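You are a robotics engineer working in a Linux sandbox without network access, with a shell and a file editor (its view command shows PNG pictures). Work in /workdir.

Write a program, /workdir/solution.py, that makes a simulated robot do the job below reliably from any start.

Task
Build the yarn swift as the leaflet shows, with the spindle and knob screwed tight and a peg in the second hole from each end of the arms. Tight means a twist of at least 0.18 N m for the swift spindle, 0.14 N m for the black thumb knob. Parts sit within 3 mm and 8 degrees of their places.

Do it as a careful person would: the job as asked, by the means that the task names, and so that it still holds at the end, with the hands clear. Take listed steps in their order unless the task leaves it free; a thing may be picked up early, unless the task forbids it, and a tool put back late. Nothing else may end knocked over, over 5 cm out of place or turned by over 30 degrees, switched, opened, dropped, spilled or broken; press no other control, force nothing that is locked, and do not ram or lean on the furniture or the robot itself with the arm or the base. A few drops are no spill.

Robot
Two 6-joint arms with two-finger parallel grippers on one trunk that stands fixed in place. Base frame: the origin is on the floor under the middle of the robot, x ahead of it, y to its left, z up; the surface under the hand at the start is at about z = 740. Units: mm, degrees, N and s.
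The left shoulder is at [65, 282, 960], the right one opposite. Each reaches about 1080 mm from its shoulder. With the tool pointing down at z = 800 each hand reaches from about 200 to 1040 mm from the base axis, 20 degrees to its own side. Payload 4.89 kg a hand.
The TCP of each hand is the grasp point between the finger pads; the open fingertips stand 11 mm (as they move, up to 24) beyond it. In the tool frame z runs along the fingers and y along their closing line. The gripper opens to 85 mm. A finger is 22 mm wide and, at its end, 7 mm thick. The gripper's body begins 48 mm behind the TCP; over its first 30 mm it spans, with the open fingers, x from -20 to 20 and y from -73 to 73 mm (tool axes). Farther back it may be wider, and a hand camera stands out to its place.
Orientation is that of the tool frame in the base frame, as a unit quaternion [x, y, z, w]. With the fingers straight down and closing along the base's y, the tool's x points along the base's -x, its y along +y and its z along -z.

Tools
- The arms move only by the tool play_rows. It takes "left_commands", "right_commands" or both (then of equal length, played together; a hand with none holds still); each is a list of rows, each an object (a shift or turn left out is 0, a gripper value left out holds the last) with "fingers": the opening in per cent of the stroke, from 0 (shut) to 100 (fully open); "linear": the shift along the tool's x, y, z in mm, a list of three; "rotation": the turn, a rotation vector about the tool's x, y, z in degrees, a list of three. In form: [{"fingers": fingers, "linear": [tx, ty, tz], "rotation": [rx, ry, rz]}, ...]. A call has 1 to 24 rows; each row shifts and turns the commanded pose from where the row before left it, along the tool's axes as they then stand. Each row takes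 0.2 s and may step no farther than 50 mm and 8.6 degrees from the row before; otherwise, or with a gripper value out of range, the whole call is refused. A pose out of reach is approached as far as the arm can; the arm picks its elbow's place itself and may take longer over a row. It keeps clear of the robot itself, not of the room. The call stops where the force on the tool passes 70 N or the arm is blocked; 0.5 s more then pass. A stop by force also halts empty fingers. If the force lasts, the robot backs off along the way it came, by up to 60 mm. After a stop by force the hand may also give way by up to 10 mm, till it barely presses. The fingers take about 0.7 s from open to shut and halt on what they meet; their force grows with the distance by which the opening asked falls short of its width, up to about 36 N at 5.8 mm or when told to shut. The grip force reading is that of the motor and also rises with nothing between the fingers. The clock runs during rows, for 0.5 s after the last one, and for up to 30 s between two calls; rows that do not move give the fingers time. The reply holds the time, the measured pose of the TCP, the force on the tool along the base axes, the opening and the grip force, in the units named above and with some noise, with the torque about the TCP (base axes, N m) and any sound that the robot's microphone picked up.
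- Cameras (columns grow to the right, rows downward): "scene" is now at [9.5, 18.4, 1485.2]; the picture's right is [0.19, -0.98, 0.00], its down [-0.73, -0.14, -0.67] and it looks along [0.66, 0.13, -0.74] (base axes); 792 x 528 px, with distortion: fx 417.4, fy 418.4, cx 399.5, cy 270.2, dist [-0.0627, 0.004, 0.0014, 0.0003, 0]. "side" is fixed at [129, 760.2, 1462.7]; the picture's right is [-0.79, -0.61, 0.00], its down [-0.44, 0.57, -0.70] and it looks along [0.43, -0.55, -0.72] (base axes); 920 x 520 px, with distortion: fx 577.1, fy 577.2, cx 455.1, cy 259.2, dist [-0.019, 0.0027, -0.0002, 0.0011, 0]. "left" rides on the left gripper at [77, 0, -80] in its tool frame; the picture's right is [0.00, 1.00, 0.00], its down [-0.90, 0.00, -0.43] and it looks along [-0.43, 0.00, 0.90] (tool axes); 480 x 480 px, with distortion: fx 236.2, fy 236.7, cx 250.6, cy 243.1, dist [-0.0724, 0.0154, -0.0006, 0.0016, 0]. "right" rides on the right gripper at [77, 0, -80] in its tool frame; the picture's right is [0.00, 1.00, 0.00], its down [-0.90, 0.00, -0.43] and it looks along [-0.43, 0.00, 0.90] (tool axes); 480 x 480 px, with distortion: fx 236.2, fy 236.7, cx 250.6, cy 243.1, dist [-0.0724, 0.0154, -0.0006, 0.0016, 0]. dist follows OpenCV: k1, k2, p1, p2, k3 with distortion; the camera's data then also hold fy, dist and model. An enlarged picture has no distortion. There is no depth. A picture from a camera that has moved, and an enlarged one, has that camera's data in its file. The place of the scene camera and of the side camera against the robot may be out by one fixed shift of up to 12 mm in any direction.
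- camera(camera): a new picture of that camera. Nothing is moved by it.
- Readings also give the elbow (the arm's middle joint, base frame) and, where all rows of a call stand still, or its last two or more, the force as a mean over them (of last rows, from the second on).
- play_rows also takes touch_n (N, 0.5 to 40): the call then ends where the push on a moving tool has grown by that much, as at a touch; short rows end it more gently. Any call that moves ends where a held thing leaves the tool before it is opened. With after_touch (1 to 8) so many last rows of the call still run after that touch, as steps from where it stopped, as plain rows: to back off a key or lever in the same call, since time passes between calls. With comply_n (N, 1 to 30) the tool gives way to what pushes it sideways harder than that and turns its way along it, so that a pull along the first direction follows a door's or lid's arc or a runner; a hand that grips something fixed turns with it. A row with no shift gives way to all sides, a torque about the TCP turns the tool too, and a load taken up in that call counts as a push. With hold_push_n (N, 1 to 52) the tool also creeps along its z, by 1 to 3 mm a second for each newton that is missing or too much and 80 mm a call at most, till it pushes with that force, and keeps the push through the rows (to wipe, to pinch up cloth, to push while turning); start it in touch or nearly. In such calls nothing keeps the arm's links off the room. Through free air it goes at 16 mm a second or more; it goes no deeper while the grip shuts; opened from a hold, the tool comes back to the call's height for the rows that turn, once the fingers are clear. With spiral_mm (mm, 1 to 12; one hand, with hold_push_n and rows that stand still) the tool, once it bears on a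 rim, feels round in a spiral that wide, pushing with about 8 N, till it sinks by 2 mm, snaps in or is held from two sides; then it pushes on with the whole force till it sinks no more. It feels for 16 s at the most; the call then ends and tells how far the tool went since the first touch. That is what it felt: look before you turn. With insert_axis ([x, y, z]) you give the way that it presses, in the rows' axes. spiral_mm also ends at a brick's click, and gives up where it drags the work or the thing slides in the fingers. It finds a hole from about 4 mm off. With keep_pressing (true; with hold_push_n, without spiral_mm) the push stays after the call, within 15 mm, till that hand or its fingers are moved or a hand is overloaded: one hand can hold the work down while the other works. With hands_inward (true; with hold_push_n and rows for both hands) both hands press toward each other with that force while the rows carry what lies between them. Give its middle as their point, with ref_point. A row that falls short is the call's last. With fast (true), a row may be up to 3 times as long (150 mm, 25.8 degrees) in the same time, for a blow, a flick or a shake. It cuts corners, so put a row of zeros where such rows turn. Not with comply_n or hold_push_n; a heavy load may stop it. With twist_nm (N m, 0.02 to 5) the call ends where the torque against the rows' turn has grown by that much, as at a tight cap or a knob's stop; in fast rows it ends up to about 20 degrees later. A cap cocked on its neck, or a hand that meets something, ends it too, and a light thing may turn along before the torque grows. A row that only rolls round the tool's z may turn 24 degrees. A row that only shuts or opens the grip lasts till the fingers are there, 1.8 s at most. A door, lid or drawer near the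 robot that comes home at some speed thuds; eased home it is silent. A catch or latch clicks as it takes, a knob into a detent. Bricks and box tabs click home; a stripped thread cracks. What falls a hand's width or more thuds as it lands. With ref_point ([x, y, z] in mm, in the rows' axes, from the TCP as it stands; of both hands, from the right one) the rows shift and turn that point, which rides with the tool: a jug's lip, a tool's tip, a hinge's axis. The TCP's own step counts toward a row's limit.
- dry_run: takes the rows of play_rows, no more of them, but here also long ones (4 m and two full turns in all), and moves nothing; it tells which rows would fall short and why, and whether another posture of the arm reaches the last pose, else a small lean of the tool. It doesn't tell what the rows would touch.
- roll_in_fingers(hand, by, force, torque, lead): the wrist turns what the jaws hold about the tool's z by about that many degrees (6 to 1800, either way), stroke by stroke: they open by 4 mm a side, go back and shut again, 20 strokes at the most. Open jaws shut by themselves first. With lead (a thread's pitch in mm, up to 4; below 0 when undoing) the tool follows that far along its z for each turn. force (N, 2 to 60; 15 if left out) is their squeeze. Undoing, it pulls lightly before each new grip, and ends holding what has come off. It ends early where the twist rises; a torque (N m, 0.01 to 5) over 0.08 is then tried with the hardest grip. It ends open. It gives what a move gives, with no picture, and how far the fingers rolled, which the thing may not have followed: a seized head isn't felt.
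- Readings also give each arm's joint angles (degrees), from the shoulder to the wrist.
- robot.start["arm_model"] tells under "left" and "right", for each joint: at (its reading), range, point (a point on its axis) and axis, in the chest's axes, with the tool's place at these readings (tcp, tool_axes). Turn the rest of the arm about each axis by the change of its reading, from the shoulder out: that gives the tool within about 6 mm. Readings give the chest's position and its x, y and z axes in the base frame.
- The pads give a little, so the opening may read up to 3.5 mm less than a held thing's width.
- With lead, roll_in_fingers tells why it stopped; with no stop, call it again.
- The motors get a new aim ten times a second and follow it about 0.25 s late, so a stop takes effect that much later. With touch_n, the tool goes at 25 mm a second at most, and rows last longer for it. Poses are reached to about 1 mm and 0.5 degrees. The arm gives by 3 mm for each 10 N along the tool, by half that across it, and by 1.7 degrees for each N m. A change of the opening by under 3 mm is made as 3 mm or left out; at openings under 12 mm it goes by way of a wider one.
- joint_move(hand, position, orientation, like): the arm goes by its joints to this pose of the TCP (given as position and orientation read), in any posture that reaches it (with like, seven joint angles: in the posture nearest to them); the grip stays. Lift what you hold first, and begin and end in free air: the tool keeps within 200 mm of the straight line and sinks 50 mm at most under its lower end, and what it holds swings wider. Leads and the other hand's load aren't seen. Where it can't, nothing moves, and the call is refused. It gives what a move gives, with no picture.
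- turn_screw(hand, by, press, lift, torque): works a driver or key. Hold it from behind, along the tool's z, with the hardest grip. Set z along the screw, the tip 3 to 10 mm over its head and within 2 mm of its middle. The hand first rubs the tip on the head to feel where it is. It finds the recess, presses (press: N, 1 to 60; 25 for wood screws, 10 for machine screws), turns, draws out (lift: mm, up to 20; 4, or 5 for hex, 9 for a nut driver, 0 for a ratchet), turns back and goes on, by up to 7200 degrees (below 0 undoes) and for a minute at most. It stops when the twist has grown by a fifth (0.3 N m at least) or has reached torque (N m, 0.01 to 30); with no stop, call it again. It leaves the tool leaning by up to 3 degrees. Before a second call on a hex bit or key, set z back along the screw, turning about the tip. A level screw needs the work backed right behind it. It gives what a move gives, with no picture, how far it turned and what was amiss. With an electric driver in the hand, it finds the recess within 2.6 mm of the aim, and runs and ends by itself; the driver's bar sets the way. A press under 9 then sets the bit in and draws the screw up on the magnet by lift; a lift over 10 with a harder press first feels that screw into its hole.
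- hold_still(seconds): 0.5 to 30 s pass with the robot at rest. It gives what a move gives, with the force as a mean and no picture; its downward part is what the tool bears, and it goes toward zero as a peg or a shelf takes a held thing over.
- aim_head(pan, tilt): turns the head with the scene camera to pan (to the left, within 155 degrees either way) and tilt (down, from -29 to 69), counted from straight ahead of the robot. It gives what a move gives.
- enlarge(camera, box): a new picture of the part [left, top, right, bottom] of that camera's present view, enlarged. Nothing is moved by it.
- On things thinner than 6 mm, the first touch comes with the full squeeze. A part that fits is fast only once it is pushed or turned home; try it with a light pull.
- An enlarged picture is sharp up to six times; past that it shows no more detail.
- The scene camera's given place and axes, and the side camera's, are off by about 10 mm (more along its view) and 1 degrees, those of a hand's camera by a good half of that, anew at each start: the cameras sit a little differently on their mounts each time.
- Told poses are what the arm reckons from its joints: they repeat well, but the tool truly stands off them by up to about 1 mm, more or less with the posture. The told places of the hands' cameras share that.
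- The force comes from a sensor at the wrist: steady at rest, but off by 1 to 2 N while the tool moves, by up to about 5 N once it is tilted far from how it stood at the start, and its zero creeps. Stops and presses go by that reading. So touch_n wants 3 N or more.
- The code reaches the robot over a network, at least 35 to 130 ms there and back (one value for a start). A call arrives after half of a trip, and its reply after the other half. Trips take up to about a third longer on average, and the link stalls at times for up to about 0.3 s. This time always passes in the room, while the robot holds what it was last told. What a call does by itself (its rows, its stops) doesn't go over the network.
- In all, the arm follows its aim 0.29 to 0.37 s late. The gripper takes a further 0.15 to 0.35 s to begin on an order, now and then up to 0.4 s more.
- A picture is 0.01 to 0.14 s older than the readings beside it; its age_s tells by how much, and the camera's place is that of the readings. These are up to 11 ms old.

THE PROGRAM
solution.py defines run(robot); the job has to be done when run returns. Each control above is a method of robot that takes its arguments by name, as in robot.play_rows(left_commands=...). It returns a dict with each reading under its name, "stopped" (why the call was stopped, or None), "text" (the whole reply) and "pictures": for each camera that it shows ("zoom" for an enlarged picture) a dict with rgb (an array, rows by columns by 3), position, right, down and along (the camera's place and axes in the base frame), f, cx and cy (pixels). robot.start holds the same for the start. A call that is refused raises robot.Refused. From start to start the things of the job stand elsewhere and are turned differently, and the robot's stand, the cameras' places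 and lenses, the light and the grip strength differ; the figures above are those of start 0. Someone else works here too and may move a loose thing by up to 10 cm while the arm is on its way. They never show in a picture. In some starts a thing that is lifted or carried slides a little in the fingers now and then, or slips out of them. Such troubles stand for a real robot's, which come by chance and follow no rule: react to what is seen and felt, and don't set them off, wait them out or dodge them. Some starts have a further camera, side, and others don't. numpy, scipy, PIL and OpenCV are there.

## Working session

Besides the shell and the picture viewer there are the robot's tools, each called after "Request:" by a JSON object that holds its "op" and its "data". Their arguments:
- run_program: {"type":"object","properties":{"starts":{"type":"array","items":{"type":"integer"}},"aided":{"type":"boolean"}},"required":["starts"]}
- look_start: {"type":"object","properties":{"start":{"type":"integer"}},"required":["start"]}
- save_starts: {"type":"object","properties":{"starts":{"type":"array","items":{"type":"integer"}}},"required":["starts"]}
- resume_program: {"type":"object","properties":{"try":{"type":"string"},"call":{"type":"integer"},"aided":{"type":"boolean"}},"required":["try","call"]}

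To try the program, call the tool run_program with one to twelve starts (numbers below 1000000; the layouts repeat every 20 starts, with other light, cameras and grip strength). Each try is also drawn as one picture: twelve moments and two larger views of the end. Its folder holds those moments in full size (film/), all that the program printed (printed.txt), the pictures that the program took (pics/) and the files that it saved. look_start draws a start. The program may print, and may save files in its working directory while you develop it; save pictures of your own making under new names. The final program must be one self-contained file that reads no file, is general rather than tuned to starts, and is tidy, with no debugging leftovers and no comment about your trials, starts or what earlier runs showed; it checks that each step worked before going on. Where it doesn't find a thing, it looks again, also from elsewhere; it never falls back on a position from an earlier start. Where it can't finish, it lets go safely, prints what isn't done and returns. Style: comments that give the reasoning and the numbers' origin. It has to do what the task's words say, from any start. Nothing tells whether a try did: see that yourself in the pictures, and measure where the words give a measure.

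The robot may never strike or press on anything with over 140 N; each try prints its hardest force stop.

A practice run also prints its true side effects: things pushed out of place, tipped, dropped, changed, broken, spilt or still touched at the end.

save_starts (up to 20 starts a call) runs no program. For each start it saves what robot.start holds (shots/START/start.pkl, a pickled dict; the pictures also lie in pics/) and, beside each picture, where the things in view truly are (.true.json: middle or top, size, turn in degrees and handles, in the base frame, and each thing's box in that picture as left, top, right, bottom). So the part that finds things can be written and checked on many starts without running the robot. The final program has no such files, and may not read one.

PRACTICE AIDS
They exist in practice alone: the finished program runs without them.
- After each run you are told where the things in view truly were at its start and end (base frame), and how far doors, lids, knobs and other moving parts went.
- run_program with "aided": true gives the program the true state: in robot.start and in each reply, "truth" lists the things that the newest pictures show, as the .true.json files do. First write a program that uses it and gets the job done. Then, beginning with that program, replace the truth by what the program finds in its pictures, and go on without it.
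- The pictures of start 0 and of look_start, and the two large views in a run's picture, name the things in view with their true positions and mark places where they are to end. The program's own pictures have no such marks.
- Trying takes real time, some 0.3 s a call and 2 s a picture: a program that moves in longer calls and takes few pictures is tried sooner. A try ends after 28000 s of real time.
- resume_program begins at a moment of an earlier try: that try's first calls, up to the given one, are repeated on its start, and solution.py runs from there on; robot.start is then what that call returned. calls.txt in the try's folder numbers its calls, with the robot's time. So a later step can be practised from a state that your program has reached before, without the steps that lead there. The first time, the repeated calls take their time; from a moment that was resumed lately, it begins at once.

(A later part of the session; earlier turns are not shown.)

```bash
cd /workdir && sed -n 1,300p src/f_job.py
```

```text
# ------------------------------------------------------------------ building

# Heights of the parts' undersides in the finished swift: sums of the parts'
# heights, the half-laps sharing one level.
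SEATS = {part: TABLE + height for part, height in (
    (NOTCHED_FOOT, 0), (CROSS_FOOT, 0), (SPINDLE, 2), (SPACER, 40), (RING, 62),
    (PALE_ARM, 71), (DARK_ARM, 71), (WASHER, 89), (KNOB, 99), (PEG, 73))}
FEET_TOP, ARMS_TOP, ROD_TOP = TABLE + 24, TABLE + 89, TABLE + 110

# How each part goes in, in heights of its underside: where it meets the swift,
# where it is safely engaged and would fall home by itself, and how low it is
# carried.  mark is the feature aimed at, and touch the force that ends the way.
Way = namedtuple("Way", "mouth engaged end mark touch")
WAYS = {part: Way(ROD_TOP, ROD_TOP - 8, SEATS[part], ROD_TIP, 5) for part in (SPACER, RING, PALE_ARM, WASHER)}
WAYS[CROSS_FOOT] = Way(FEET_TOP, FEET_TOP - 15, SEATS[CROSS_FOOT], None, 5)
WAYS[DARK_ARM] = Way(ROD_TOP, ROD_TOP - 17, SEATS[DARK_ARM], ROD_TIP, 5)  # its bore begins 9 up, over its notch
WAYS[SPINDLE] = Way(FEET_TOP, FEET_TOP - 7, SEATS[SPINDLE] + 5, FOOT_HOLE, 4)
WAYS[KNOB] = Way(ROD_TOP, ROD_TOP - 1.5, SEATS[KNOB] + 6.5, ROD_TIP, 4)
WAYS[PEG] = Way(ARMS_TOP, ARMS_TOP - 11, SEATS[PEG] + 1, PEG_HOLE, 4)

# Both threads (M6 and M8) take six turns.  The twist aimed at is about twice
# the task's figure, since the wrist's reading includes friction.  The base holds
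# 0.034 N m on the table for each newton of weight and press, which sets the press.
Thread = namedtuple("Thread", "pitch needed aim press")
THREADS = {SPINDLE: Thread(1.0, 0.18, 0.40, 10.0), KNOB: Thread(1.25, 0.14, 0.29, 5.0)}
TURNS = 6
STROKE_YAWS = 145.0, -120.0  # keeps the last joint inside its range of 175 either way


class Builder(Bench):
    """Puts the swift together."""

    stuck = None              # the pose of a part that has stopped short on the swift
    side_error = np.zeros(3)  # by how much the waiting left camera is off at the swift

    # ---- the place to build on

    def sight_foot(self):
        """The notched foot as well as a camera that is not yet calibrated can see it."""
        sightings = []
        for hand, place in self.lookouts(NOTCHED_FOOT):
            sightings += self.survey(hand, place, BARS)[1][NOTCHED_FOOT]
            merit, pose = max(sightings, key=lambda pair: pair[0], default=(0, None))
            if merit > TRUE_BAR:
                break
        if merit < LIKELY:
            raise GiveUp("the notched foot is nowhere to be seen")
        return upright(at_height(pose.p, TABLE + 1), pose.yaw)

    def choose_site(self):
        """The place on the bare table with the most room for the cross of arms."""
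        foot = self.loose[NOTCHED_FOOT][0]
        view, _ = self.survey(self.left, (min(foot.p[0], 650) - 20, foot.p[1], TABLE + 400), BARS)
        free = look_up(view.mask("table"), view.project(self.GROUND)) > 0.5
        # The foot's own place counts as free, with the strip that its height hides.
        u, v, _ = np.moveaxis(np.abs(foot.inverse().points(self.GROUND)), 2, 0)
        free |= (u < NOTCHED_FOOT.length / 2 + 18) & (v < NOTCHED_FOOT.width / 2 + 16)
        self.relief[free & (self.relief != BOARD)] = 0
        # Lying diagonally, the cross needs the least width between the boards.
        span = int(PALE_ARM.length / 2 / np.sqrt(2) / self.CELL)
        cross = np.eye(2 * span + 1, dtype=np.uint8)
        room = cv2.erode(room_in(free, self.CELL), cross | cross[::-1])
        # 25 mm of room is a must and 60 is plenty; in between, room is traded
        # for the right hand's reach, which ends near 880.
        far = np.linalg.norm((self.GROUND - self.right.base)[..., :2], axis=-1)
        merit = (3 * np.minimum(room, 25) + 0.3 * np.minimum(room, 60) + 0.05 * room
                 - 0.5 * np.maximum(far - 800, 0) - 0.06 * np.linalg.norm(self.GROUND - [520, 0, TABLE], axis=-1))
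        best = np.unravel_index(merit.argmax(), merit.shape)
        if room[best] < 15:
            raise Trouble("there is no room on the table to build")
        return self.GROUND[best]

    # ---- the swift so far

    def note(self, part, pose):
        """Records a part in the swift; all the others share its axis."""
        self.built[part] = pose
        for other, known in self.built.items():
            self.built[other] = Pose(at_height(pose.p, known.p[2]), known.R)

    def check(self, hand, part, spread=8.0, spin=8.0):
        """Measures a part of the swift again in its seat; tells whether it is there."""
        known = self.built[part]
        pose, quality = fit(part, [hand.view_of(part, known)], known,
                            (spread, spread, 0, 0, 0, 0 if part.round else spin), effort=int(300 * spread))
        if quality > GOOD:
            self.note(part, pose)
        return quality > GOOD

    def look_over(self, hand, part):
        """Looks at a part of the swift from above, and from farther if it has shifted."""
        for height, spread, spin in ((110, 8, 8), (220, 30, 45)):
            self.hover(hand, Pose(self.built[part].points(Z * part.height) + [45, 0, height], downward()))
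            if self.check(hand, part, spread, spin):
                return True
        return False

    def follow_feet(self):
        """Notes how far the feet have turned along with a screw, which is clockwise."""
        foot = self.built[NOTCHED_FOOT]
        self.post()
        pose, quality = fit(NOTCHED_FOOT, [self.left.view(foot.p, 330)], foot @ upright((0, 0, 0), -35),
                            (5, 5, 0, 0, 0, 42), effort=6000)
        if quality > 0.25:
            for part, across in ((NOTCHED_FOOT, 0), (CROSS_FOOT, 90)):
                self.built[part] = upright(foot.p, pose.yaw + across)

    def is_seated(self, part, seat, slack=3.0):
        """Whether two views show a part in its seat; if so, it is recorded there."""
        hand, lean = self.hand_for(part), 0 if part.round else 6
        self.built[part] = seat
        for _ in range(2):
            known = self.built[part].shifted(Z * 3)
            pose, quality = fit(part, self.stereo(hand, part, known), known,
                                (8, 8, 11, lean, lean, lean), effort=6000)
            if quality > GOOD or not self.look_over(hand, part):
                break
        del self.built[part]
        if quality <= GOOD:
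            return False
        askew = not part.round and abs(wrap(pose.yaw - seat.yaw, 180)) > 4.5
        if abs(pose.p[2] - seat.p[2]) > slack or pose.tilt > 5.5 or askew:
            self.stuck = pose
            return False
        self.note(part, upright(at_height(pose.p, seat.p[2]), pose.yaw))
        return True

    # ---- setting parts in

    def watch(self, front, hole, mark):
        """Measures the lower end of a held spindle or peg from two sides; tells whether it could.

        The hand's own picture, `front`, shows how it stands between the pads, where
        a tapered peg has a degree of play, but cannot tell a tilt toward itself from
        a slide.  The left camera can; it is first lined up on the hole, which
        cancels its errors.
        """
        hand, side = self.right, self.left.view(hole.p + Z * 30, 110)
        seen, quality = fit(mark, [side], hole, (7, 7, 0, 0, 0, 0), Pose(hole.p, side.camera.R), effort=2000)
        if quality > GOOD:
            self.side_error = seen.p - hole.p
        side.camera = side.camera.shifted(-self.side_error)
        pose, play = hand.load, 1.5 if hand.part is PEG else 0
        # The first fit allows for a slide and a pivot on the pads, 55 mm up the part.
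        # With its height known, the sharper picture has the last word on its place.
        for view, spread, pivot, effort in ((side, (4, 0, 12, 0, 13, 0), 55, 15000),
                                            (front, (3, 3, 0, play, 0, 0), 20, 3000),
                                            (side, (3.5, 0, 2, 0, 2, 0), 20, 2000),
                                            (front, (1.2, 1, 0, 0, 0, 0), 20, 300)):
            pose, quality = fit(hand.part.lower_end(42), [view], pose, spread,
                                Pose(pose.points(Z * pivot), hand.pose.R), effort)
            if quality < GOOD:
                return False
        hand.held = hand.pose.inverse() @ pose
        return True

    def aim(self, hand, below, goal):
        """The held part's pose in the mouth, from a last look; None if that shows something amiss."""
        part, way = hand.part, WAYS[hand.part]
        if not part.tall:
            hand.measure_grip()
            if not self.check(hand, below):
                return None
        mouth = Pose(at_height(goal().p, way.mouth), goal().R)
        if not way.mark:
            return mouth
        spread, front = 6 if part.tall else 2.5, hand.view(mouth.p, 60)
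        seen, quality = fit(way.mark, [front], mouth, (spread, spread, 0, 0, 0, 0), effort=1200)
        if part.tall:
            return seen if quality > GOOD and self.watch(front, seen, way.mark) else None
        return seen if quality > 0.4 else mouth

    def approach(self, hand, below, goal, yaw, shift, spin=0.0):
        """Lines the held part up just over its mouth; goal() is reckoned from the part `below`."""
        part = hand.part
        # A disc or a bar is first held to one side, where it does not hide its target.
        aside = turn(Z * yaw) @ ([0, 0, 0] if part.tall else [45, 0, 0] if part.round else [0, 55, 0])
        for _ in range(4):
            over = Pose(at_height(goal().p, WAYS[part].mouth + 25) + aside, goal().R)
            self.hover(hand, hand.holding_pose(over, yaw))
            mouth = self.aim(hand, below, goal)
            if mouth:
                mouth = mouth.shifted(shift) @ upright((0, 0, 0), spin)
                hand.go(hand.holding_pose(mouth.shifted(Z * 15), yaw))
                hand.land(mouth.p + Z * 8)
                return
            if not self.look_over(hand, below):
                raise GiveUp(f"the {below.name} is no longer in its place")
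        raise Trouble(f"the place for the {part.name} cannot be made out")

    def insert(self, part, below, goal, yaw=0.0):
        """Lowers the held part into the swift under a touch guard."""
        hand, way = self.hand_for(part), WAYS[part]
        # Should it meet the rim, it tries round about; the first steps lie
        # along the tool's x, in which the camera judges the part least well.
        for dx, dy, spin in ((0, 0, 0), (0, 0, 0), (1.5, 0, 1), (-1.5, 0, -1), (0, 1.5, 0), (0, -1.5, 0),
                             (3, 0, 2), (-3, 0, -2)):
            self.approach(hand, below, goal, yaw, turn(Z * yaw) @ [dx, dy, 0], spin)
            # Slowly through the mouth and onto the seat; a disc goes faster in between.
            for z, step in ((way.mouth - 6, 1.2), (way.end + 4, 4.0 if part.round else 1.2), (way.end, 1.0)):
                z = max(z, way.end)
                if hand.load.p[2] > z + 0.8 and hand.lower(z, step, touch_n=way.touch):
                    break
            if hand.load.p[2] < way.engaged:
                return
            print(f"the {part.name} stopped {hand.load.p[2] - way.end:.0f} mm short; trying again")
            hand.lower(way.mouth + 14, 3.0)
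        raise Trouble(f"the {part.name} does not go in")

    def insert_peg(self, arm, end, yaw):
        """Eases the held peg into its hole, to 1 mm over its seat.

        The loose arms tip under 0.6 N at the hole, far below any touch guard, and
        if they snap back, or a peg drops in askew, all pegs are shaken out.  So
        the left camera watches the next hole in the arm for any sag.  The peg is
        aimed a little outward: a tipping arm moves its hole that way, and frees itself.
        """
        hand, way = self.right, WAYS[PEG]
        station = end * (161 if self.built[arm].R[1, 0] * end > 0 else 95)  # the neighbour on the camera's side

        def neighbour(known):
            view = self.left.view(known.p, 110)
            return fit(PEG_HOLE, [view], known, (6, 0, 8, 0, 0, 0), upright(known.p, view.camera.yaw), effort=1500)[0]

        self.post(*self.built[arm].points([[end * SECOND_HOLE, 0, arm.height], [station, 0, arm.height]]))
        for outward in (0.25, 0.35, 0.7, -0.3, 0.25, 1.1, -0.7, 0.25):
            self.approach(hand, arm, lambda: self.hole(arm, end), yaw, self.built[arm].R @ X * end * outward)
            level = neighbour(self.built[arm].moved([station, 0, arm.height]).shifted(self.side_error))
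            for z in (way.mouth - 4.2, way.mouth - 8, way.mouth - 11.6, way.end):
                # Rows of nearly 4 mm move every joint, so the peg does not wander.
                touched = hand.lower(z, 4.3, touch_n=way.touch)
                # The arms tip over the ring's edge, 20 mm from their middle.
                sag = (level.p - neighbour(level).p)[2] * (SECOND_HOLE - 20) / (abs(station) - 20)
                if touched or abs(sag) > 0.8:
                    hand.lower(hand.load.p[2] + max(sag, 1.0), 0.7)
                    break
            if hand.load.p[2] < way.engaged:
                return
            print("the peg catches in its hole; trying again")
            hand.lower(way.mouth + 2, 1.0)
            hand.lower(way.mouth + 14, 4.0)
        raise Trouble("the peg does not go in")

    def attempt(self, part, place, is_there, lean=0.0):
        """Fetches a part, places it and looks for it in its place, anew after any trouble."""
        hand = self.hand_for(part)
        for _ in range(8):
            stuck, self.stuck, carried = self.stuck, None, False
            try:
                if stuck:
                    grasps = self.standing_grasps(part, stuck, lean)
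                    self.pick(part, stuck, self.plan_grasp(hand, part, stuck, grasps))
                else:
                    self.fetch(part, lean)
                carried = True
                place()
            except Trouble as trouble:
                print(f"{trouble}; starting this step again")
                if isinstance(trouble, Slipped):
                    self.lost[part] = self.working.pose.p
                self.recover(self.working)
                self.use(hand)
            if carried or stuck:
                left_at = hand.pose.p
                if is_there():
                    return
                print(f"the {part.name} is not in its place")
                self.lost.setdefault(part, left_at)
        raise GiveUp(f"the {part.name} could not be fitted")

    def recover(self, hand):
        """Puts back what the hand still holds, and raises the hand."""
        part = hand.part
        try:
            if part:
                hand.go(hand.pose.shifted(Z * 15), 5.0)
                self.set_down(hand, *hand.origin)
                self.note_loose(part, hand.origin[0])
        except Trouble as trouble:
            print(trouble)
        hand.open(hand.width + 14)
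        hand.go(Pose(at_height(hand.pose.p, max(hand.pose.p[2], TABLE + 230)), hand.pose.R), 20.0)

    def retry(self, action):
        for _ in range(4):
            try:
                return action()
            except Trouble as trouble:
                print(f"{trouble}; trying again")
                last = trouble
        raise GiveUp(str(last))

    # ---- screwing

    def run_down(self, part, turns):
        """Spins a screw down in strokes of the wrist until it seats, in about that many turns.

        The twist stop of 0.07 N m lies under the 0.1 at which the thin rod slips
```

```bash
cd /workdir && sed -n 300,593p src/f_job.py; cat src/z_debug.py dev/drop.py
```

```text
        The twist stop of 0.07 N m lies under the 0.1 at which the thin rod slips
        in the fingers.
        """
        hand, pitch, (width, (level,)) = self.right, THREADS[part].pitch, GRIPS[part]

        def grip(turned):
            z = SEATS[part] + pitch * max(turns - turned, 0) + level + reach(width)
            return Pose(at_height(self.built[part].p, z), downward(yaw_of(hand.pose)))

        hand.open(width + 20)
        self.travel(hand, Pose(at_height(self.built[part].p, ROD_TOP + 60), downward()))
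        if hand.go(grip(0), 4.0, touch_n=6):
            raise Trouble(f"the fingers cannot get round the {part.name}")
        turned = 0.0
        while turned < turns + 1.5:
            hand.go(grip(turned), 5.0)
            hand.play(hand.roll(STROKE_YAWS[0]) + [{}, {"fingers": 0}])
            if abs(hand.width - width) > 3:
                raise Trouble(f"the {part.name} is not between the fingers")
            # Half a millimetre more than the thread's lead keeps about 2 N on it.
            hand.play([{"linear": [0, 0, 0.75 * pitch + 0.5]}])
            # A stop takes 0.3 s, so the last strokes are slow; one that comes
            # well before the seat can be there is only a jolt.
            last = turned > turns - 1.0
            for _ in range(3):
                stopped = hand.play(hand.roll(STROKE_YAWS[1], 11.5 if last else 23), twist_nm=0.07 if last else 0.12)
                stroke = (STROKE_YAWS[0] - yaw_of(hand.pose)) / 360
                seated = stopped and turned + stroke > turns - 0.15
                if seated or not stopped:
                    break
            turned += max(stroke, 0.3)
            hand.open(width + 12)
            if seated:
                break
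        self.lift_off()

    def lift_off(self):
        """Raises the open right hand over the rod and turns it back."""
        hand = self.right
        hand.go(Pose(at_height(hand.pose.p, ROD_TOP + 55), hand.pose.R), 20.0)
        hand.go(Pose(hand.pose.p, downward(yaw_of(hand.pose))))
        hand.play(hand.roll(0.0))

    def tighten(self, part):
        """Twists a seated screw tight while pressing the base down; returns the twist."""
        hand, thread, known = self.right, THREADS[part], self.built[part]
        if part is SPINDLE:
            # By its knurled collar; the hand leans so that the rod passes the palm.
            # The fingers' lower corners are then 3.5 mm over the feet.
            width, centre, pitch, inset, give = 25.2, known.points(Z * 36), -25, 6.5, 2.2
        else:
            width, centre, pitch, inset, give = 30, known.points(Z * 10), 0, 6.0, 3.0
        tool = backed(Pose(centre, downward(90, pitch)), reach(width) - inset)
        hand.open(width + 16)
        self.travel(hand, Pose(at_height(tool.p, ROD_TOP + 45), tool.R))
        hand.settle(tool.shifted(Z * 20))
        if hand.go(tool, 3.0, touch_n=6):
            raise Trouble(f"the fingers cannot get round the {part.name}")
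        force, torque = np.mean([(hand.feel(), hand.torque) for _ in range(2)], axis=0)
        hand.shut()
        twists, best, total = [0.0], 0.0, 0.0
        # It ends at the aim; or if nothing resists; or once the fingers slip round,
        # whereby they creep down and would come to rub on what lies below.
        while best < thread.aim and total < (66 if best > 0.09 else 24) and hand.pose.p[2] > tool.p[2] - give:
            missing = np.clip(thread.press - (hand.force - force)[2], -6, 8)
            # The arm yields 0.3 mm a newton along the tool and half that across it.
            press = {"linear": (np.array([0.15, 0.15, 0.3]) * (hand.pose.R.T @ (-Z * missing))).tolist()}
            angle = 0 if missing > 4 and len(twists) < 4 else 3 if max(twists[-2:]) > 0.1 else 6
            hand.play([press] + (hand.swing(centre, -angle) if angle else []) + [{}] * 3)
            lever = np.cross(hand.pose.p - centre, hand.force - force) / 1000
            twists.append(float((hand.torque - torque + lever)[2]))
            best, total = max(best, np.mean(twists[-2:])), total + angle
        hand.open(width + 16)
        self.lift_off()
        return best

    # ---- the leaflet's steps

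    def lay_foot(self):
        """The notched foot goes to a clear place, notch up; it also serves to calibrate the cameras."""
        hand = self.left
        self.survey(self.right, (600, -250, TABLE + 440), SMALL)
        # The foot may lie on a board or on the table, so its height is in doubt at first.
        self.retry(lambda: self.calibrate(hand, self.sight_foot(), 3.0))
        self.find(NOTCHED_FOOT)
        site = self.retry(self.choose_site)

        def place():
            yaw = 45.0 if yaw_of(hand.pose) > 0 else -45.0
            # Across first and round afterward, so that its ends sweep over bare table.
            self.travel(hand, hand.pose.shifted((site - hand.load.p) * [1, 1, 0]))
            hand.measure_grip()
            self.set_down(hand, upright(site, yaw), yaw)

        def is_there():
            seated = self.is_seated(NOTCHED_FOOT, upright(site, 45.0 if hand.origin[1] > 0 else -45.0), slack=7.0)
            if seated and np.linalg.norm(self.built[NOTCHED_FOOT].p - site) > 10:
                del self.built[NOTCHED_FOOT]
            return NOTCHED_FOOT in self.built

        self.attempt(NOTCHED_FOOT, place, is_there)
        for hand in (self.right, self.left):
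            self.note(NOTCHED_FOOT, self.retry(lambda: self.calibrate(hand, self.built[NOTCHED_FOOT], 0.5)))

    def stack(self, part, below, along=None, across=0.0):
        """Sets a part onto the swift; a bar lies along or across the bar `along`."""
        def goal():
            return upright(at_height(self.built[below].p, SEATS[part]), self.built[along].yaw + across if along else 0)

        def place():
            self.insert(part, below, goal, 0.0 if part.round else wrap(goal().yaw, 180))
            self.let_go(self.hand_for(part))

        self.attempt(part, place, lambda: self.is_seated(part, goal()))

    def screw_in(self, part, below):
        hand, thread = self.right, THREADS[part]

        def home():
            return upright(at_height(self.built[below].p, SEATS[part]))

        def place():
            nonlocal turns
            self.post()
            # The spindle is held square to the left camera; the knob so that a long stroke follows.
            self.insert(part, below, home, 0.0 if part is SPINDLE else 120.0)
            # The thread is started before letting go, by a short stroke if the hand is slanted.
            start = yaw_of(hand.pose)
            angle = -45 if hand.pose.tilt < 155 else STROKE_YAWS[1] - start
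            hand.play(hand.swing(hand.load.p, angle, Z * (thread.pitch * angle / 240 - 0.5)), twist_nm=0.3)
            turns = TURNS - (start - yaw_of(hand.pose)) / 360
            self.let_go(hand)
            self.lift_off()

        turns = TURNS
        self.attempt(part, place, lambda: self.is_seated(part, home().shifted(Z * turns * thread.pitch), slack=5.0))
        self.note(part, upright(at_height(self.built[part].p, SEATS[part])))
        for tries in range(6):
            try:
                if turns:
                    self.run_down(part, turns)
                twist = self.tighten(part) if self.look_over(hand, part) else 0.0
                self.follow_feet()
                # Weak fingers slip before the aim; after a second go, a fifth to spare will do.
                if twist > (1.2 if tries else 1.6) * thread.needed and self.is_seated(part, home()):
                    print(f"the {part.name} is tight at {twist:.2f} N m")
                    return
                print(f"the {part.name} is not tight yet")
                turns = 0.0 if 0.12 < twist and not self.stuck else 0.2
            except Trouble as trouble:
                print(f"{trouble}; trying again")
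                self.recover(hand)
                turns = min(turns, 2.0)
            self.built.setdefault(part, home())
            self.stuck = None
            self.look_over(hand, part)
        raise GiveUp(f"the {part.name} does not come tight")

    def look_over_arms(self):
        """Measures the cross of arms, which turns freely; only their colours tell the two apart."""
        if not self.look_over(self.right, DARK_ARM):
            raise GiveUp("the arms are no longer in their place")
        view, seen = self.right.view(), self.built[DARK_ARM]

        def likeness(yaw):
            return sum(colour_match(arm, view, seen.p[None], turn(Z * (yaw + across))[None])[0]
                       for arm, across in ((DARK_ARM, 0), (PALE_ARM, 90)))

        yaw = max((seen.yaw, seen.yaw + 90), key=likeness)
        for arm, across in ((DARK_ARM, 0), (PALE_ARM, 90)):
            self.built[arm] = self.built[arm] @ upright((0, 0, 0), wrap(yaw + across - self.built[arm].yaw, 180))
            self.check(self.right, arm, 3, 3)
        self.pegs = {hole: self.hole(*hole) for hole in self.pegs}

    def square_arms(self):
        """Swings the arms back over the feet, as in the leaflet, if they have turned."""
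        self.look_over_arms()
        for _ in range(3):
            arm = self.built[PALE_ARM]
            angle = wrap(self.built[NOTCHED_FOOT].yaw - arm.yaw, 180)
            if abs(angle) < (5 if self.pegs else 3):
                return
            # 55 mm out and with the camera over the knob, the hand clears both knob and pegs.
            ends = [arm @ upright((0, 0, 0), spin) for spin in (0, 90, 180, 270)]
            end = min(ends, key=lambda pose: abs(wrap(pose.yaw + angle / 2 + 45)))
            tool = backed(Pose(end.points([55, 0, 5]), downward(end.yaw)), reach(PALE_ARM.width))
            self.move_swift(Grasp(self.right, tool, PALE_ARM.width, PALE_ARM.width + 16, None, 45),
                            (PALE_ARM, DARK_ARM), angle)
            self.look_over_arms()

    def hole(self, arm, end):
        return upright(at_height(self.built[arm].points(X * end * SECOND_HOLE), SEATS[PEG]))

    def peg_is_in(self, arm, end):
        """Whether a peg stands down in that hole, and at rest; if so, it is recorded.

        The left camera looks first; where something is in its way, the right one.
        """
        hole = self.pegs[arm, end] = self.hole(arm, end)
        self.post(hole.points(Z * 30))
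        tops = []
        for _ in range(8):
            view = self.left.view(hole.points(Z * 65), 150)
            pose, quality = fit(PEG, [view], hole.shifted(self.side_error), (7, 14, 0, 0, 0, 6),
                                Pose(hole.p, view.camera.R), effort=4000)
            tops.append(pose.points(Z * PEG.height))
            if quality < 0.5 or len(tops) > 1 and np.linalg.norm(tops[-1] - tops[-2]) < 0.7:
                break
        else:  # it goes on rocking, and only a new grip will calm it
            self.stuck = self.pegs.pop((arm, end))
            return False
        if quality < 0.5 or abs(pose.p[2] - self.side_error[2] - hole.p[2]) > 2.5 or pose.tilt > 3:
            pose, quality = fit(PEG, self.stereo(self.right, PEG, hole), hole, (10, 10, 16, 14, 14, 0),
                                hole.moved(Z * 16), effort=20000)
            if quality < 0.5 or pose.p[2] - hole.p[2] > 3 or pose.tilt > 5:
                self.stuck = pose if quality > 0.5 else None
                del self.pegs[arm, end]
        return (arm, end) in self.pegs

    def count_pegs(self):
        """Looks whether the pegs that have been set are still in their holes."""
        self.park(self.right)
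        for hole in list(self.pegs):
            if not self.peg_is_in(*hole):
                print("a peg has come out of its hole")
                self.stuck, self.lost[PEG] = None, self.built[KNOB].p

    def set_peg(self, arm, end):
        hand = self.right
        # For a hole beyond the reach of an upright hand the fingers point outward.
        tool = Pose(self.hole(arm, end).p + Z * 125, downward())
        excess = np.linalg.norm(hand.overreach(tool))
        lean = min(np.degrees(excess / 200), 32.0)
        yaw = heading(tool.p - hand.base) if excess else 0.0

        def place():
            self.insert_peg(arm, end, yaw)
            self.let_go(hand)

        def is_there():
            if self.peg_is_in(arm, end):
                return True
            # Whatever upset this peg may have moved the arms and the other pegs.
            self.look_over_arms()
            self.count_pegs()
            return self.peg_is_in(arm, end)

        if PEG not in self.lost or not self.peg_is_in(arm, end):
            self.attempt(PEG, place, is_there, lean)

    def set_pegs(self):
        """The holes farthest from the pegs' board come first, so that no peg is passed over."""
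        holes = [(arm, end) for arm in (PALE_ARM, DARK_ARM) for end in (1, -1)]
        self.square_arms()
        for _ in range(5):
            for hole in sorted(holes, key=lambda hole: -self.hole(*hole).p @ [0.3, 1, 0]):
                if hole not in self.pegs:
                    self.set_peg(*hole)
            self.square_arms()
            self.count_pegs()
            if len(self.pegs) == len(holes):
                return
        raise GiveUp("not all pegs stay in their holes")

    def steps(self):
        return [("lay the notched foot", self.lay_foot),
                ("fit the cross foot", lambda: self.stack(CROSS_FOOT, NOTCHED_FOOT, NOTCHED_FOOT, 90)),
                ("screw in the spindle", lambda: self.screw_in(SPINDLE, CROSS_FOOT)),
                ("slide on the spacer", lambda: self.stack(SPACER, SPINDLE)),
                ("slide on the nylon ring", lambda: self.stack(RING, SPACER)),
                ("slide on the pale arm", lambda: self.stack(PALE_ARM, RING, NOTCHED_FOOT)),
                ("fit the dark arm", lambda: self.stack(DARK_ARM, PALE_ARM, PALE_ARM, 90)),
                ("slide on the washer", lambda: self.stack(WASHER, DARK_ARM)),
                ("screw on the knob", lambda: self.screw_in(KNOB, WASHER)),
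                ("set the four pegs", self.set_pegs)]


def run(robot):
    builder = Builder(robot)
    steps = builder.steps()
    for number, (name, step) in enumerate(steps):
        try:
            step()
            print(f"done: {name}")
        except (GiveUp, Trouble, robot.Refused) as reason:
            print(f"stopped, because {reason}")
            print("not done: " + "; ".join(later[0] for later in steps[number:]))
            break
    for hand in (builder.right, builder.left):
        try:
            builder.recover(hand)
            builder.park(hand)
        except (Trouble, robot.Refused) as reason:
            print(f"the {hand.side} hand stays where it is, because {reason}")


# ---- practice-only instrumentation
import pickle, time, traceback, sys, os
np.set_printoptions(precision=1,suppress=True,linewidth=200)
LOG=open('log.txt','w'); NOW={'t':0,'calls':0,'n':0,'k':0}; FITS=open('fits00.pkl','wb')
def log(*a): 
    _print('%6.1f c%d'%(NOW['t'],NOW['calls']),*a,file=LOG,flush=True)
_print=print
def print(*a):
    log('>>>',*a)
    if not str(a[0]).startswith('done') or 'pegs' in a[0]: _print('%.0f'%NOW['t'],*a)
def pp(p): return '%s tilt %.1f yaw %.1f'%(p.p,p.tilt,p.yaw if p.tilt<45 else heading(p.axis))
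_View=View.__init__
def _v(self,picture,mount):
    _View(self,picture,mount); self.raw={k:v for k,v in picture.items() if k!='rgb'}; self.call=NOW['calls']; self.truth=NOW.get('truth',[])
View.__init__=_v
_correct=View.correct
def _c(self,mount): _correct(self,mount); self.mount=np.array(mount)
View.correct=_c
TRUE={'notched foot':'notched','cross foot':'cross','pale arm':'pale','dark arm':'dark','spacer':'spacer','nylon ring':'ring','brass washer':'washer','thumb knob':'knob','spindle':'spindle','peg':'peg'}
def err(part,pose):
    A=NOW.get('truth',[]); get=lambda k:[t for t in A if k in t['name'].split()]
    if part in (ROD_TIP,FOOT_HOLE,PEG_HOLE):
        P=[np.array(t['centre']) for t in get('spindle' if part is ROD_TIP else 'notched')] if part is not PEG_HOLE else [t['centre']+turn(Z*t['yaw'])@X*s*128 for t in get('pale')+get('dark') for s in (1,-1)]
        return '| ERR %s'%min(((pose.p-p)[:2] for p in P),key=np.linalg.norm) if P else ''
    h={'peg':106,'spindle':108}.get(part.name,part.height)
    c=pose.points(Z*h/2); T=get(TRUE.get(part.name,'#'))
    if not T: return ''
    t=min(T,key=lambda t:np.linalg.norm(c-t['centre']))
    return '| ERR %s tilt %s'%(c-t['centre'],t['tilt'])+('' if part.round else ' dyaw %.1f'%wrap(pose.yaw-t['yaw'],180))
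def dump(**d):
    global FITS
    if FITS.tell()>25e6: NOW['k']+=1; FITS=open('fits%02d.pkl'%NOW['k'],'wb')
    pickle.dump(d,FITS); FITS.flush()
def pack(v): return (v.raw,v.mount,v.call,cv2.imencode('.jpg',v.rgb.astype(np.uint8),[1,97,cv2.IMWRITE_JPEG_SAMPLING_FACTOR,cv2.IMWRITE_JPEG_SAMPLING_FACTOR_444])[1])
_fit=fit
def fit(part,views,guess,spread,frame=None,effort=2500):
    pose,q=_fit(part,views,guess,spread,frame,effort); who=sys._getframe(1).f_code.co_name
    if who not in('spot','calibrate'):
        NOW['n']+=1
        log('  fit#%d'%NOW['n'],who,part.name,'q %.2f'%q,pp(pose),'d',pose.p-guess.p,err(part,pose))
        name=[k+e for k,v in list(globals().items()) if isinstance(v,(Bar,Round)) for e,m in (('',v),('.bare',v.bare)) if m is part] or [part.name.upper()+'.lower_end(42)']
        dump(n=NOW['n'],who=who,part=name[0],views=[pack(v) for v in views],cams=[tuple(v.camera) for v in views],guess=tuple(guess),spread=spread,frame=frame and tuple(frame),pose=tuple(pose),q=q,effort=effort,truth=views[-1].truth)
    return pose,q
_spot=spot
def spot(part,view,level,spread,lying=False,count=4):
    r=_spot(part,view,level,spread,lying,count); log('    spot',part.name,'lying' if lying else '%.0f'%level,['%.2f@%.0f,%.0f'%(m,*middle(part,p).p[:2]) for m,p in r[:5] if m>0.15]); return r
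def wrap_method(cls,name,after):
    f=getattr(cls,name)
    def g(self,*a,**k):
        r=f(self,*a,**k); after(self,r,*a,**k); return r
    setattr(cls,name,g)
def _play(h,r,rows,**o):
    if 'twist_nm' in o or r or len(rows)<7 and rows[-1]=={} and rows[0]!={}: log('      ',h.side[0],o,'STOP' if r else '','p',h.pose.p,'yaw %.1f'%yaw_of(h.pose),'F',h.force,'Tz %.2f w %.1f'%(h.torque[2],h.width))
wrap_method(Hand,'play',_play)
def _survey(b,r,h,p,parts): NOW['n']+=1; log('  survey#%d'%NOW['n'],h.side,h.pose.p); dump(n=NOW['n'],who='survey',views=[pack(r[0])],truth=r[0].truth)
wrap_method(Bench,'survey',_survey)
wrap_method(Hand,'land',lambda h,r,p:(NOW.update(aim=p),log('       land off',h.load.p-p)))
wrap_method(Hand,'lower',lambda h,r,z,step,**o:log('       lower %.1f off'%z,h.load.p-at_height(NOW['aim'],z),'STOP' if r else '',h.force))
wrap_method(Hand,'feel',lambda h,r:log('       feel',r))
wrap_method(Hand,'shut',lambda h,r:log('  shut w',h.width,h.pose.p))
wrap_method(Builder,'follow_feet',lambda b,r:log('  yaws',[(k,t['yaw']) for k in ('notched','pale','spindle','knob') for t in NOW.get('truth',[]) if k in t['name'].split()]))
wrap_method(Bench,'calibrate',lambda b,r,h,f,d:log('  mount',h.side,np.round(h.mount,2).tolist(),pp(r)))
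wrap_method(Bench,'plan_grasp',lambda b,r,h,part,pose,g:log('  no grasp',h.side,part.name,pp(pose)) if r is None else log('  grasp',h.side,part.name,pp(pose),'tool yaw %.0f pitch %.0f'%(yaw_of(r.tool),np.degrees(np.arcsin(r.tool.R[2,0]))),'open',r.opening,'room %.1f'%r.room))
wrap_method(Bench,'move_swift',lambda b,r,g,parts,angle=0,shift=0:log('  MOVED',angle,shift))
wrap_method(Hand,'measure_grip',lambda h,r:log('  held',h.held.p,'axis',h.held.R[:2,2]*57.3))
wrap_method(Builder,'watch',lambda b,r,*a:log('  held',b.right.held.p,'axis',b.right.held.R[:2,2]*57.3))
wrap_method(Builder,'choose_site',lambda b,r:log('  site',r))
wrap_method(Bench,'clear_place',lambda b,r,h:log('  clear place',r))
class Counted:
    def __init__(s,r): s.r=r; s.start=r.start; s.Refused=r.Refused
    def __getattr__(s,n):
        def f(**k):
            r=getattr(s.r,n)(**k); NOW['calls']+=1; NOW['t']=r.get('t',NOW['t'])
            if r.get('truth'): NOW['truth']=r['truth']
            if r.get('stopped') and 'as was asked' not in r['stopped'] and 'torque grew' not in r['stopped']: log('  STOPPED',r['stopped'][:200])
            extra=[l for l in r['text'].split('\n') if n=='play_rows' and not l.startswith(('left','right','t:','chest','head','stopped'))]
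            if extra: log('  TEXT',[e[:200] for e in extra])
            return r
        return f
START=int(os.getcwd().split('start')[-1]) if 'start' in os.getcwd() else -1
_run=run
def run(robot):
    t0=time.time(); c0=time.process_time()
    try: _run(Counted(robot))
    except Exception: log(traceback.format_exc()); raise
    finally: log('real',time.time()-t0,'cpu',time.process_time()-c0)

# ---- practice-only: lets parts fall on the way, to exercise the recovery
def print(*a): log('>>>',*a); str(a[0]).startswith(('stopped','done: set')) and _print('%.0f'%NOW['t'],*a)
G=np.random.default_rng(START+int(time.time())); DROP={'left':None}
CHANCE={NOTCHED_FOOT:.35,CROSS_FOOT:.5,PALE_ARM:.5,DARK_ARM:.5,SPINDLE:.6,SPACER:.6,RING:.6,WASHER:.7,KNOB:.7,PEG:.4}
_attempt=Builder.attempt
def attempt(b,part,place,is_there,lean=0.0):
    DROP['armed']=G.uniform()<CHANCE[part]; DROP['b']=b; DROP['left']=None; _attempt(b,part,place,is_there,lean); DROP['left']=None
Builder.attempt=attempt
def _take(h,r,part,pose):
    if DROP.get('armed'):
        b=DROP['b']; DROP['armed']=False
        far=np.linalg.norm(b.built[NOTCHED_FOOT].p-pose.p) if b.built else 60
        DROP['left']=G.uniform(35 if part.tall else 20,far+40)
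wrap_method(Hand,'take',_take)
_Play=Hand.play
def play(h,rows,**o):
    if h.part and DROP['left'] is not None and not o:
        for k,row in enumerate(rows):
            DROP['left']-=np.linalg.norm(row.get('linear',[0]))
            if DROP['left']<0:
                DROP['left']=None; part=h.part; _Play(h,rows[:k+1]); back=h.pose
                if part.round: twist=[0,G.uniform(-30,50) if not part.tall else G.uniform(-12,12),0]; up=15
                elif G.uniform()<.6: twist=[G.choice([-1,1])*G.uniform(45,70),0,0]; up=90
                else: twist=[0,0,0]; up=0
                top=Pose(h.pose.p+Z*up,turn(Z*G.uniform(-1,1)*(50 if part.round else 0))@h.pose.R@turn(twist))
                while clearance(top,h.boxes(),DROP['b'].obstacles())<15: top=top.shifted(Z*10)
                high=Pose(top.p,back.R); h.go(high); h.go(top)
                h.part=None; _Play(h,[{'fingers':100}]+[{}]*3); h.go(high); log('DROPPED',part.name,h.pose.p,twist)
                raise Slipped(f"the {part.name} was dropped")
    return _Play(h,rows,**o)
Hand.play=play
```

```bash
cd /workdir && for s in 10 13 15 16; do echo "=== $s"; grep -E ">>>|DROPPED|MOVED|STOPPED|Traceback" runs/040_start$s/log.txt | cut -c1-170; done
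```

```text
=== 10
 208.2 c121 >>> done: lay the notched foot
 244.4 c143 DROPPED cross foot [766.9   7.5 904.5] [np.float64(56.07977930492687), 0, 0]
 244.4 c143 >>> the cross foot was dropped; starting this step again
 259.6 c157 >>> the cross foot is not in its place
 259.6 c157 >>> the cross foot lies so that it cannot be taken; starting this step again
 276.4 c171 >>> the cross foot is not in its place
 276.4 c171 >>> the cross foot lies so that it cannot be taken; starting this step again
 291.4 c185 >>> the cross foot is not in its place
 291.4 c185 >>> the cross foot lies so that it cannot be taken; starting this step again
 305.7 c199 >>> the cross foot is not in its place
 305.7 c199 >>> the cross foot lies so that it cannot be taken; starting this step again
 319.7 c213 >>> the cross foot is not in its place
 319.7 c213 >>> the cross foot lies so that it cannot be taken; starting this step again
 334.9 c227 >>> the cross foot is not in its place
 334.9 c227 >>> the cross foot lies so that it cannot be taken; starting this step again
 350.8 c241 >>> the cross foot is not in its place
 367.2 c252 >>> the fingers missed the cross foot; starting this step again
 382.2 c266 >>> the cross foot is not in its place
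 382.2 c266 >>> stopped, because the cross foot could not be fitted
 382.2 c266 >>> not done: fit the cross foot; screw in the spindle; slide on the spacer; slide on the nylon ring; slide on the pale arm; fit the dark arm; slide on the wa
=== 13
  89.6 c57 DROPPED notched foot [605.6 -69.5 806.6] [0, 0, 0]
  89.6 c57 >>> the notched foot was dropped; starting this step again
 105.1 c71 >>> the notched foot is not in its place
 187.2 c126 >>> done: lay the notched foot
 221.3 c146 DROPPED cross foot [591.2  28.8 905.7] [np.float64(-62.04062712004686), 0, 0]
 221.3 c146 >>> the cross foot was dropped; starting this step again
 230.8 c156 >>> the cross foot is not in its place
 277.2 c187 >>> done: fit the cross foot
 318.2 c211 DROPPED spindle [ 680.6 -276.4  876.5] [0, 8.538849256326579, 0]
 318.2 c211 >>> the spindle was dropped; starting this step again
 586.0 c354 >>> the spindle is not tight yet
 632.3 c386 >>> the spindle is tight at 0.33 N m
 632.3 c386 >>> done: screw in the spindle
 666.0 c406 DROPPED spacer [ 639.8 -116.2  898.6] [0, -13.934565624819495, 0]
 666.0 c406 >>> the spacer was dropped; starting this step again
 674.7 c416 >>> the spacer is not in its place
 738.2 c451 >>> the spacer lies so that it cannot be taken; starting this step again
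 756.3 c460 >>> the spacer lies so that it cannot be taken; starting this step again
 773.5 c469 >>> the spacer lies so that it cannot be taken; starting this step again
 791.2 c478 >>> the spacer lies so that it cannot be taken; starting this step again
 808.5 c487 >>> the spacer lies so that it cannot be taken; starting this step again
 825.9 c496 >>> the spacer lies so that it cannot be taken; starting this step again
 853.3 c509 >>> the spacer lies so that it cannot be taken; starting this step again
 862.5 c511 >>> stopped, because the spacer could not be fitted
 862.5 c511 >>> not done: slide on the spacer; slide on the nylon ring; slide on the pale arm; fit the dark arm; slide on the washer; screw on the knob; set the four pegs
=== 15
 155.8 c98 >>> done: lay the notched foot
 186.1 c118 DROPPED cross foot [615.3 240.2 814.8] [0, 0, 0]
 186.1 c118 >>> the cross foot was dropped; starting this step again
 197.3 c128 >>> the cross foot is not in its place
 248.0 c161 >>> done: fit the cross foot
 291.5 c186 DROPPED spindle [669.8 -96.5 875.8] [0, 5.3580384510171335, 0]
 291.5 c186 >>> the spindle was dropped; starting this step again
 303.4 c196 >>> the spindle is not in its place
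 332.5 c210 >>> the spindle is no longer where it was seen; starting this step again
 399.9 c249 >>> the fingers missed the spindle; starting this step again
 435.2 c268 >>> the spindle is no longer where it was seen; starting this step again
 737.7 c424 >>> the spindle is not tight yet
 784.3 c455 >>> the spindle is tight at 0.29 N m
 784.3 c455 >>> done: screw in the spindle
 819.1 c475 DROPPED spacer [562.1 -47.9 872.8] [0, -22.01938299406912, 0]
 819.1 c475 >>> the spacer was dropped; starting this step again
 828.8 c485 >>> the spacer is not in its place
 892.1 c519 >>> the spacer lies so that it cannot be taken; starting this step again
 910.5 c528 >>> the spacer lies so that it cannot be taken; starting this step again
 929.1 c537 >>> the spacer lies so that it cannot be taken; starting this step again
 947.4 c546 >>> the spacer lies so that it cannot be taken; starting this step again
 965.6 c555 >>> the spacer lies so that it cannot be taken; starting this step again
 983.8 c564 >>> the spacer lies so that it cannot be taken; starting this step again
1002.6 c573 >>> the spacer lies so that it cannot be taken; starting this step again
1012.1 c575 >>> stopped, because the spacer could not be fitted
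1012.1 c575 >>> not done: slide on the spacer; slide on the nylon ring; slide on the pale arm; fit the dark arm; slide on the washer; screw on the knob; set the four pegs
=== 16
  91.6 c59 DROPPED notched foot [619.1 137.5 895.7] [np.float64(-55.35401805293447), 0, 0]
  91.6 c59 >>> the notched foot was dropped; starting this step again
 101.8 c69 >>> the notched foot is not in its place
 293.4 c170 >>> done: lay the notched foot
 335.0 c199 >>> done: fit the cross foot
 373.8 c223 DROPPED spindle [ 623.8 -146.5  875.4] [0, -1.93038660507764, 0]
 373.8 c223 >>> the spindle was dropped; starting this step again
 383.1 c233 >>> the spindle is not in its place
 416.8 c251 >>> the spindle is no longer where it was seen; starting this step again
 484.6 c288 >>> the spindle is no longer where it was seen; starting this step again
 517.5 c303 >>> the spindle is no longer where it was seen; starting this step again
 562.5 c327 >>> the spindle is no longer where it was seen; starting this step again
 599.9 c343 >>> the spindle is no longer where it was seen; starting this step again
 634.8 c359 >>> the spindle is no longer where it was seen; starting this step again
 709.2 c400 >>> the spindle is no longer where it was seen; starting this step again
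 713.4 c402 >>> stopped, because the spindle could not be fitted
 713.4 c402 >>> not done: screw in the spindle; slide on the spacer; slide on the nylon ring; slide on the pale arm; fit the dark arm; slide on the washer; screw on the k
```

```bash
cd /workdir && for s in 17 18 14 5; do echo "=== $s"; grep -E ">>>|DROPPED|MOVED|STOPPED|Traceback" runs/040_start$s/log.txt | cut -c1-170; done
```

```text
=== 17
 153.4 c99 >>> done: lay the notched foot
 199.2 c132 >>> done: fit the cross foot
 238.9 c156 >>> stopped, because the cross foot is no longer in its place
 238.9 c156 >>> not done: screw in the spindle; slide on the spacer; slide on the nylon ring; slide on the pale arm; fit the dark arm; slide on the washer; screw on the k
=== 18
  92.9 c57 DROPPED notched foot [674.5  45.9 806.1] [0, 0, 0]
  92.9 c57 >>> the notched foot was dropped; starting this step again
 104.8 c67 >>> the notched foot is not in its place
 123.7 c77 >>> the notched foot is no longer where it was seen; starting this step again
 226.1 c139 >>> done: lay the notched foot
 263.0 c161 DROPPED cross foot [676.9 164.9 903.8] [np.float64(47.48000156056524), 0, 0]
 263.0 c161 >>> the cross foot was dropped; starting this step again
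 273.6 c171 >>> the cross foot is not in its place
 328.3 c206 >>> done: fit the cross foot
 370.1 c229 DROPPED spindle [612.   76.6 876.8] [0, -4.953011641465511, 0]
 370.1 c229 >>> the spindle was dropped; starting this step again
 380.1 c239 >>> the spindle is not in its place
 647.1 c374 >>> the spindle is not tight yet
 684.7 c397 >>> the spindle is not tight yet
 723.4 c421 >>> the spindle is not tight yet
 767.6 c448 >>> the spindle is not tight yet
 804.4 c470 >>> the spindle is not tight yet
 842.7 c493 >>> the spindle is not tight yet
 844.4 c495 >>> stopped, because the spindle does not come tight
 844.4 c495 >>> not done: screw in the spindle; slide on the spacer; slide on the nylon ring; slide on the pale arm; fit the dark arm; slide on the washer; screw on the k
=== 14
  86.1 c55   STOPPED stopped in row 1 (left hand): the held thing left the tool; the commanded pose is now the measured one
  86.1 c55 >>> the notched foot slipped out of the fingers; starting this step again
 102.0 c69 >>> the notched foot is not in its place
 180.7 c122 >>> done: lay the notched foot
 225.0 c153 >>> done: fit the cross foot
 269.8 c178 DROPPED spindle [600.  -89.8 877.4] [0, 5.976670685439661, 0]
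 269.8 c178 >>> the spindle was dropped; starting this step again
 279.1 c188 >>> the spindle is not in its place
 314.0 c207 >>> the fingers met something beside the spindle; starting this step again
 351.9 c226 >>> the fingers met something beside the spindle; starting this step again
 390.7 c247 >>> the fingers met something beside the spindle; starting this step again
 560.8 c340 >>> the fingers met something beside the spindle; starting this step again
 671.7 c401 >>> the place for the spindle cannot be made out; starting this step again
 701.9 c418 >>> the spindle is not in its place
 771.8 c454 >>> the spindle is no longer where it was seen; starting this step again
1045.6 c594 >>> the spindle is not tight yet
1089.2 c623 >>> the spindle is tight at 0.25 N m
1089.2 c623 >>> done: screw in the spindle
1122.7 c643 DROPPED spacer [ 513.9 -184.4  865.6] [0, 33.936381582709245, 0]
1122.7 c643 >>> the spacer was dropped; starting this step again
1132.7 c653 >>> the spacer is not in its place
1182.9 c686 >>> done: slide on the spacer
1214.4 c707 DROPPED nylon ring [561.8 -65.9 857.2] [0, -9.791443982220738, 0]
1214.4 c707 >>> the nylon ring was dropped; starting this step again
1224.2 c717 >>> the nylon ring is not in its place
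1276.2 c750 >>> done: slide on the nylon ring
1313.7 c771 DROPPED pale arm [578.4 255.  957.1] [np.float64(-63.51105366141138), 0, 0]
1313.7 c771 >>> the pale arm was dropped; starting this step again
1323.6 c781 >>> the pale arm is not in its place
1376.7 c814 >>> done: slide on the pale arm
1402.7 c833   STOPPED stopped in row 7 (left hand): the held thing left the tool; the commanded pose is now the measured one
1402.7 c833 >>> the dark arm slipped out of the fingers; starting this step again
1413.8 c843 >>> the dark arm is not in its place
1450.8 c858   MOVED 0 [-45.  -53.6   0. ]
1595.6 c932 >>> done: fit the dark arm
1639.1 c956 DROPPED brass washer [ 456.1 -167.1  856.1] [0, 47.31951693441788, 0]
1639.1 c956 >>> the brass washer was dropped; starting this step again
1650.5 c966 >>> the brass washer is not in its place
1704.9 c1001 >>> done: slide on the washer
1738.3 c1022 DROPPED thumb knob [ 497.4 -116.1  917.4] [0, 13.264372533697603, 0]
1738.3 c1022 >>> the thumb knob was dropped; starting this step again
1755.9 c1040 >>> the thumb knob is not in its place
1799.5 c1056   MOVED 0 [15.6 88.6  0. ]
2040.8 c1181 >>> the thumb knob is tight at 0.27 N m
2040.8 c1181 >>> done: screw on the knob
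2059.7 c1195   MOVED 14.114411637855937 0
2148.4 c1264 DROPPED peg [ 663.2 -205.2  959. ] [0, 3.1844198341656895, 0]
2148.4 c1264 >>> the peg was dropped; starting this step again
2185.1 c1290 >>> the peg is not in its place
2295.1 c1361 DROPPED peg [ 638.7 -163.1  940.3] [0, 0.4706576755890417, 0]
2295.1 c1361 >>> the peg was dropped; starting this step again
2335.0 c1391 >>> the peg is not in its place
2561.8 c1538 >>> the peg is no longer where it was seen; starting this step again
2809.8 c1687 >>> the peg is no longer where it was seen; starting this step again
3018.5 c1819 >>> stopped, because the peg is nowhere to be seen
3018.5 c1819 >>> not done: set the four pegs
=== 5
 157.7 c97 >>> done: lay the notched foot
 200.5 c125 >>> the cross foot stopped 11 mm short; trying again
 228.8 c146 >>> done: fit the cross foot
 467.8 c274 >>> the spindle is tight at 0.31 N m
 467.8 c274 >>> done: screw in the spindle
 520.8 c311 >>> done: slide on the spacer
 556.4 c332 DROPPED nylon ring [460.3 -64.4 914. ] [0, -7.366238229297455, 0]
 556.4 c332 >>> the nylon ring was dropped; starting this step again
 567.2 c342 >>> the nylon ring is not in its place
 618.7 c374 >>> done: slide on the nylon ring
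 657.8 c395 DROPPED pale arm [572.9 302.3 960.1] [np.float64(-69.99371012311562), 0, 0]
 657.8 c395 >>> the pale arm was dropped; starting this step again
 667.7 c405 >>> the pale arm is not in its place
 717.9 c435 >>> done: slide on the pale arm
 763.0 c467 >>> done: fit the dark arm
 806.0 c493 DROPPED brass washer [ 650.3 -131.2  915.1] [0, -0.21084895682884408, 0]
 806.0 c493 >>> the brass washer was dropped; starting this step again
 815.9 c503 >>> the brass washer is not in its place
 873.3 c542 >>> done: slide on the washer
 905.9 c562 DROPPED thumb knob [532.9 140.  914. ] [0, -9.037516478424237, 0]
 905.9 c562 >>> the thumb knob was dropped; starting this step again
 922.9 c578 >>> the thumb knob is not in its place
1230.0 c738 >>> the thumb knob is tight at 0.26 N m
1230.0 c738 >>> done: screw on the knob
1249.6 c752   MOVED 16.438238727636843 0
1347.1 c825 DROPPED peg [621.8  16.8 959.8] [0, -3.097447392801417, 0]
1347.1 c825 >>> the peg was dropped; starting this step again
1387.0 c851 >>> the peg is not in its place
1564.9 c975 DROPPED peg [559.1 -52.4 925. ] [0, 4.074036770341866, 0]
1564.9 c975 >>> the peg was dropped; starting this step again
1710.1 c1078 >>> done: set the four pegs
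```

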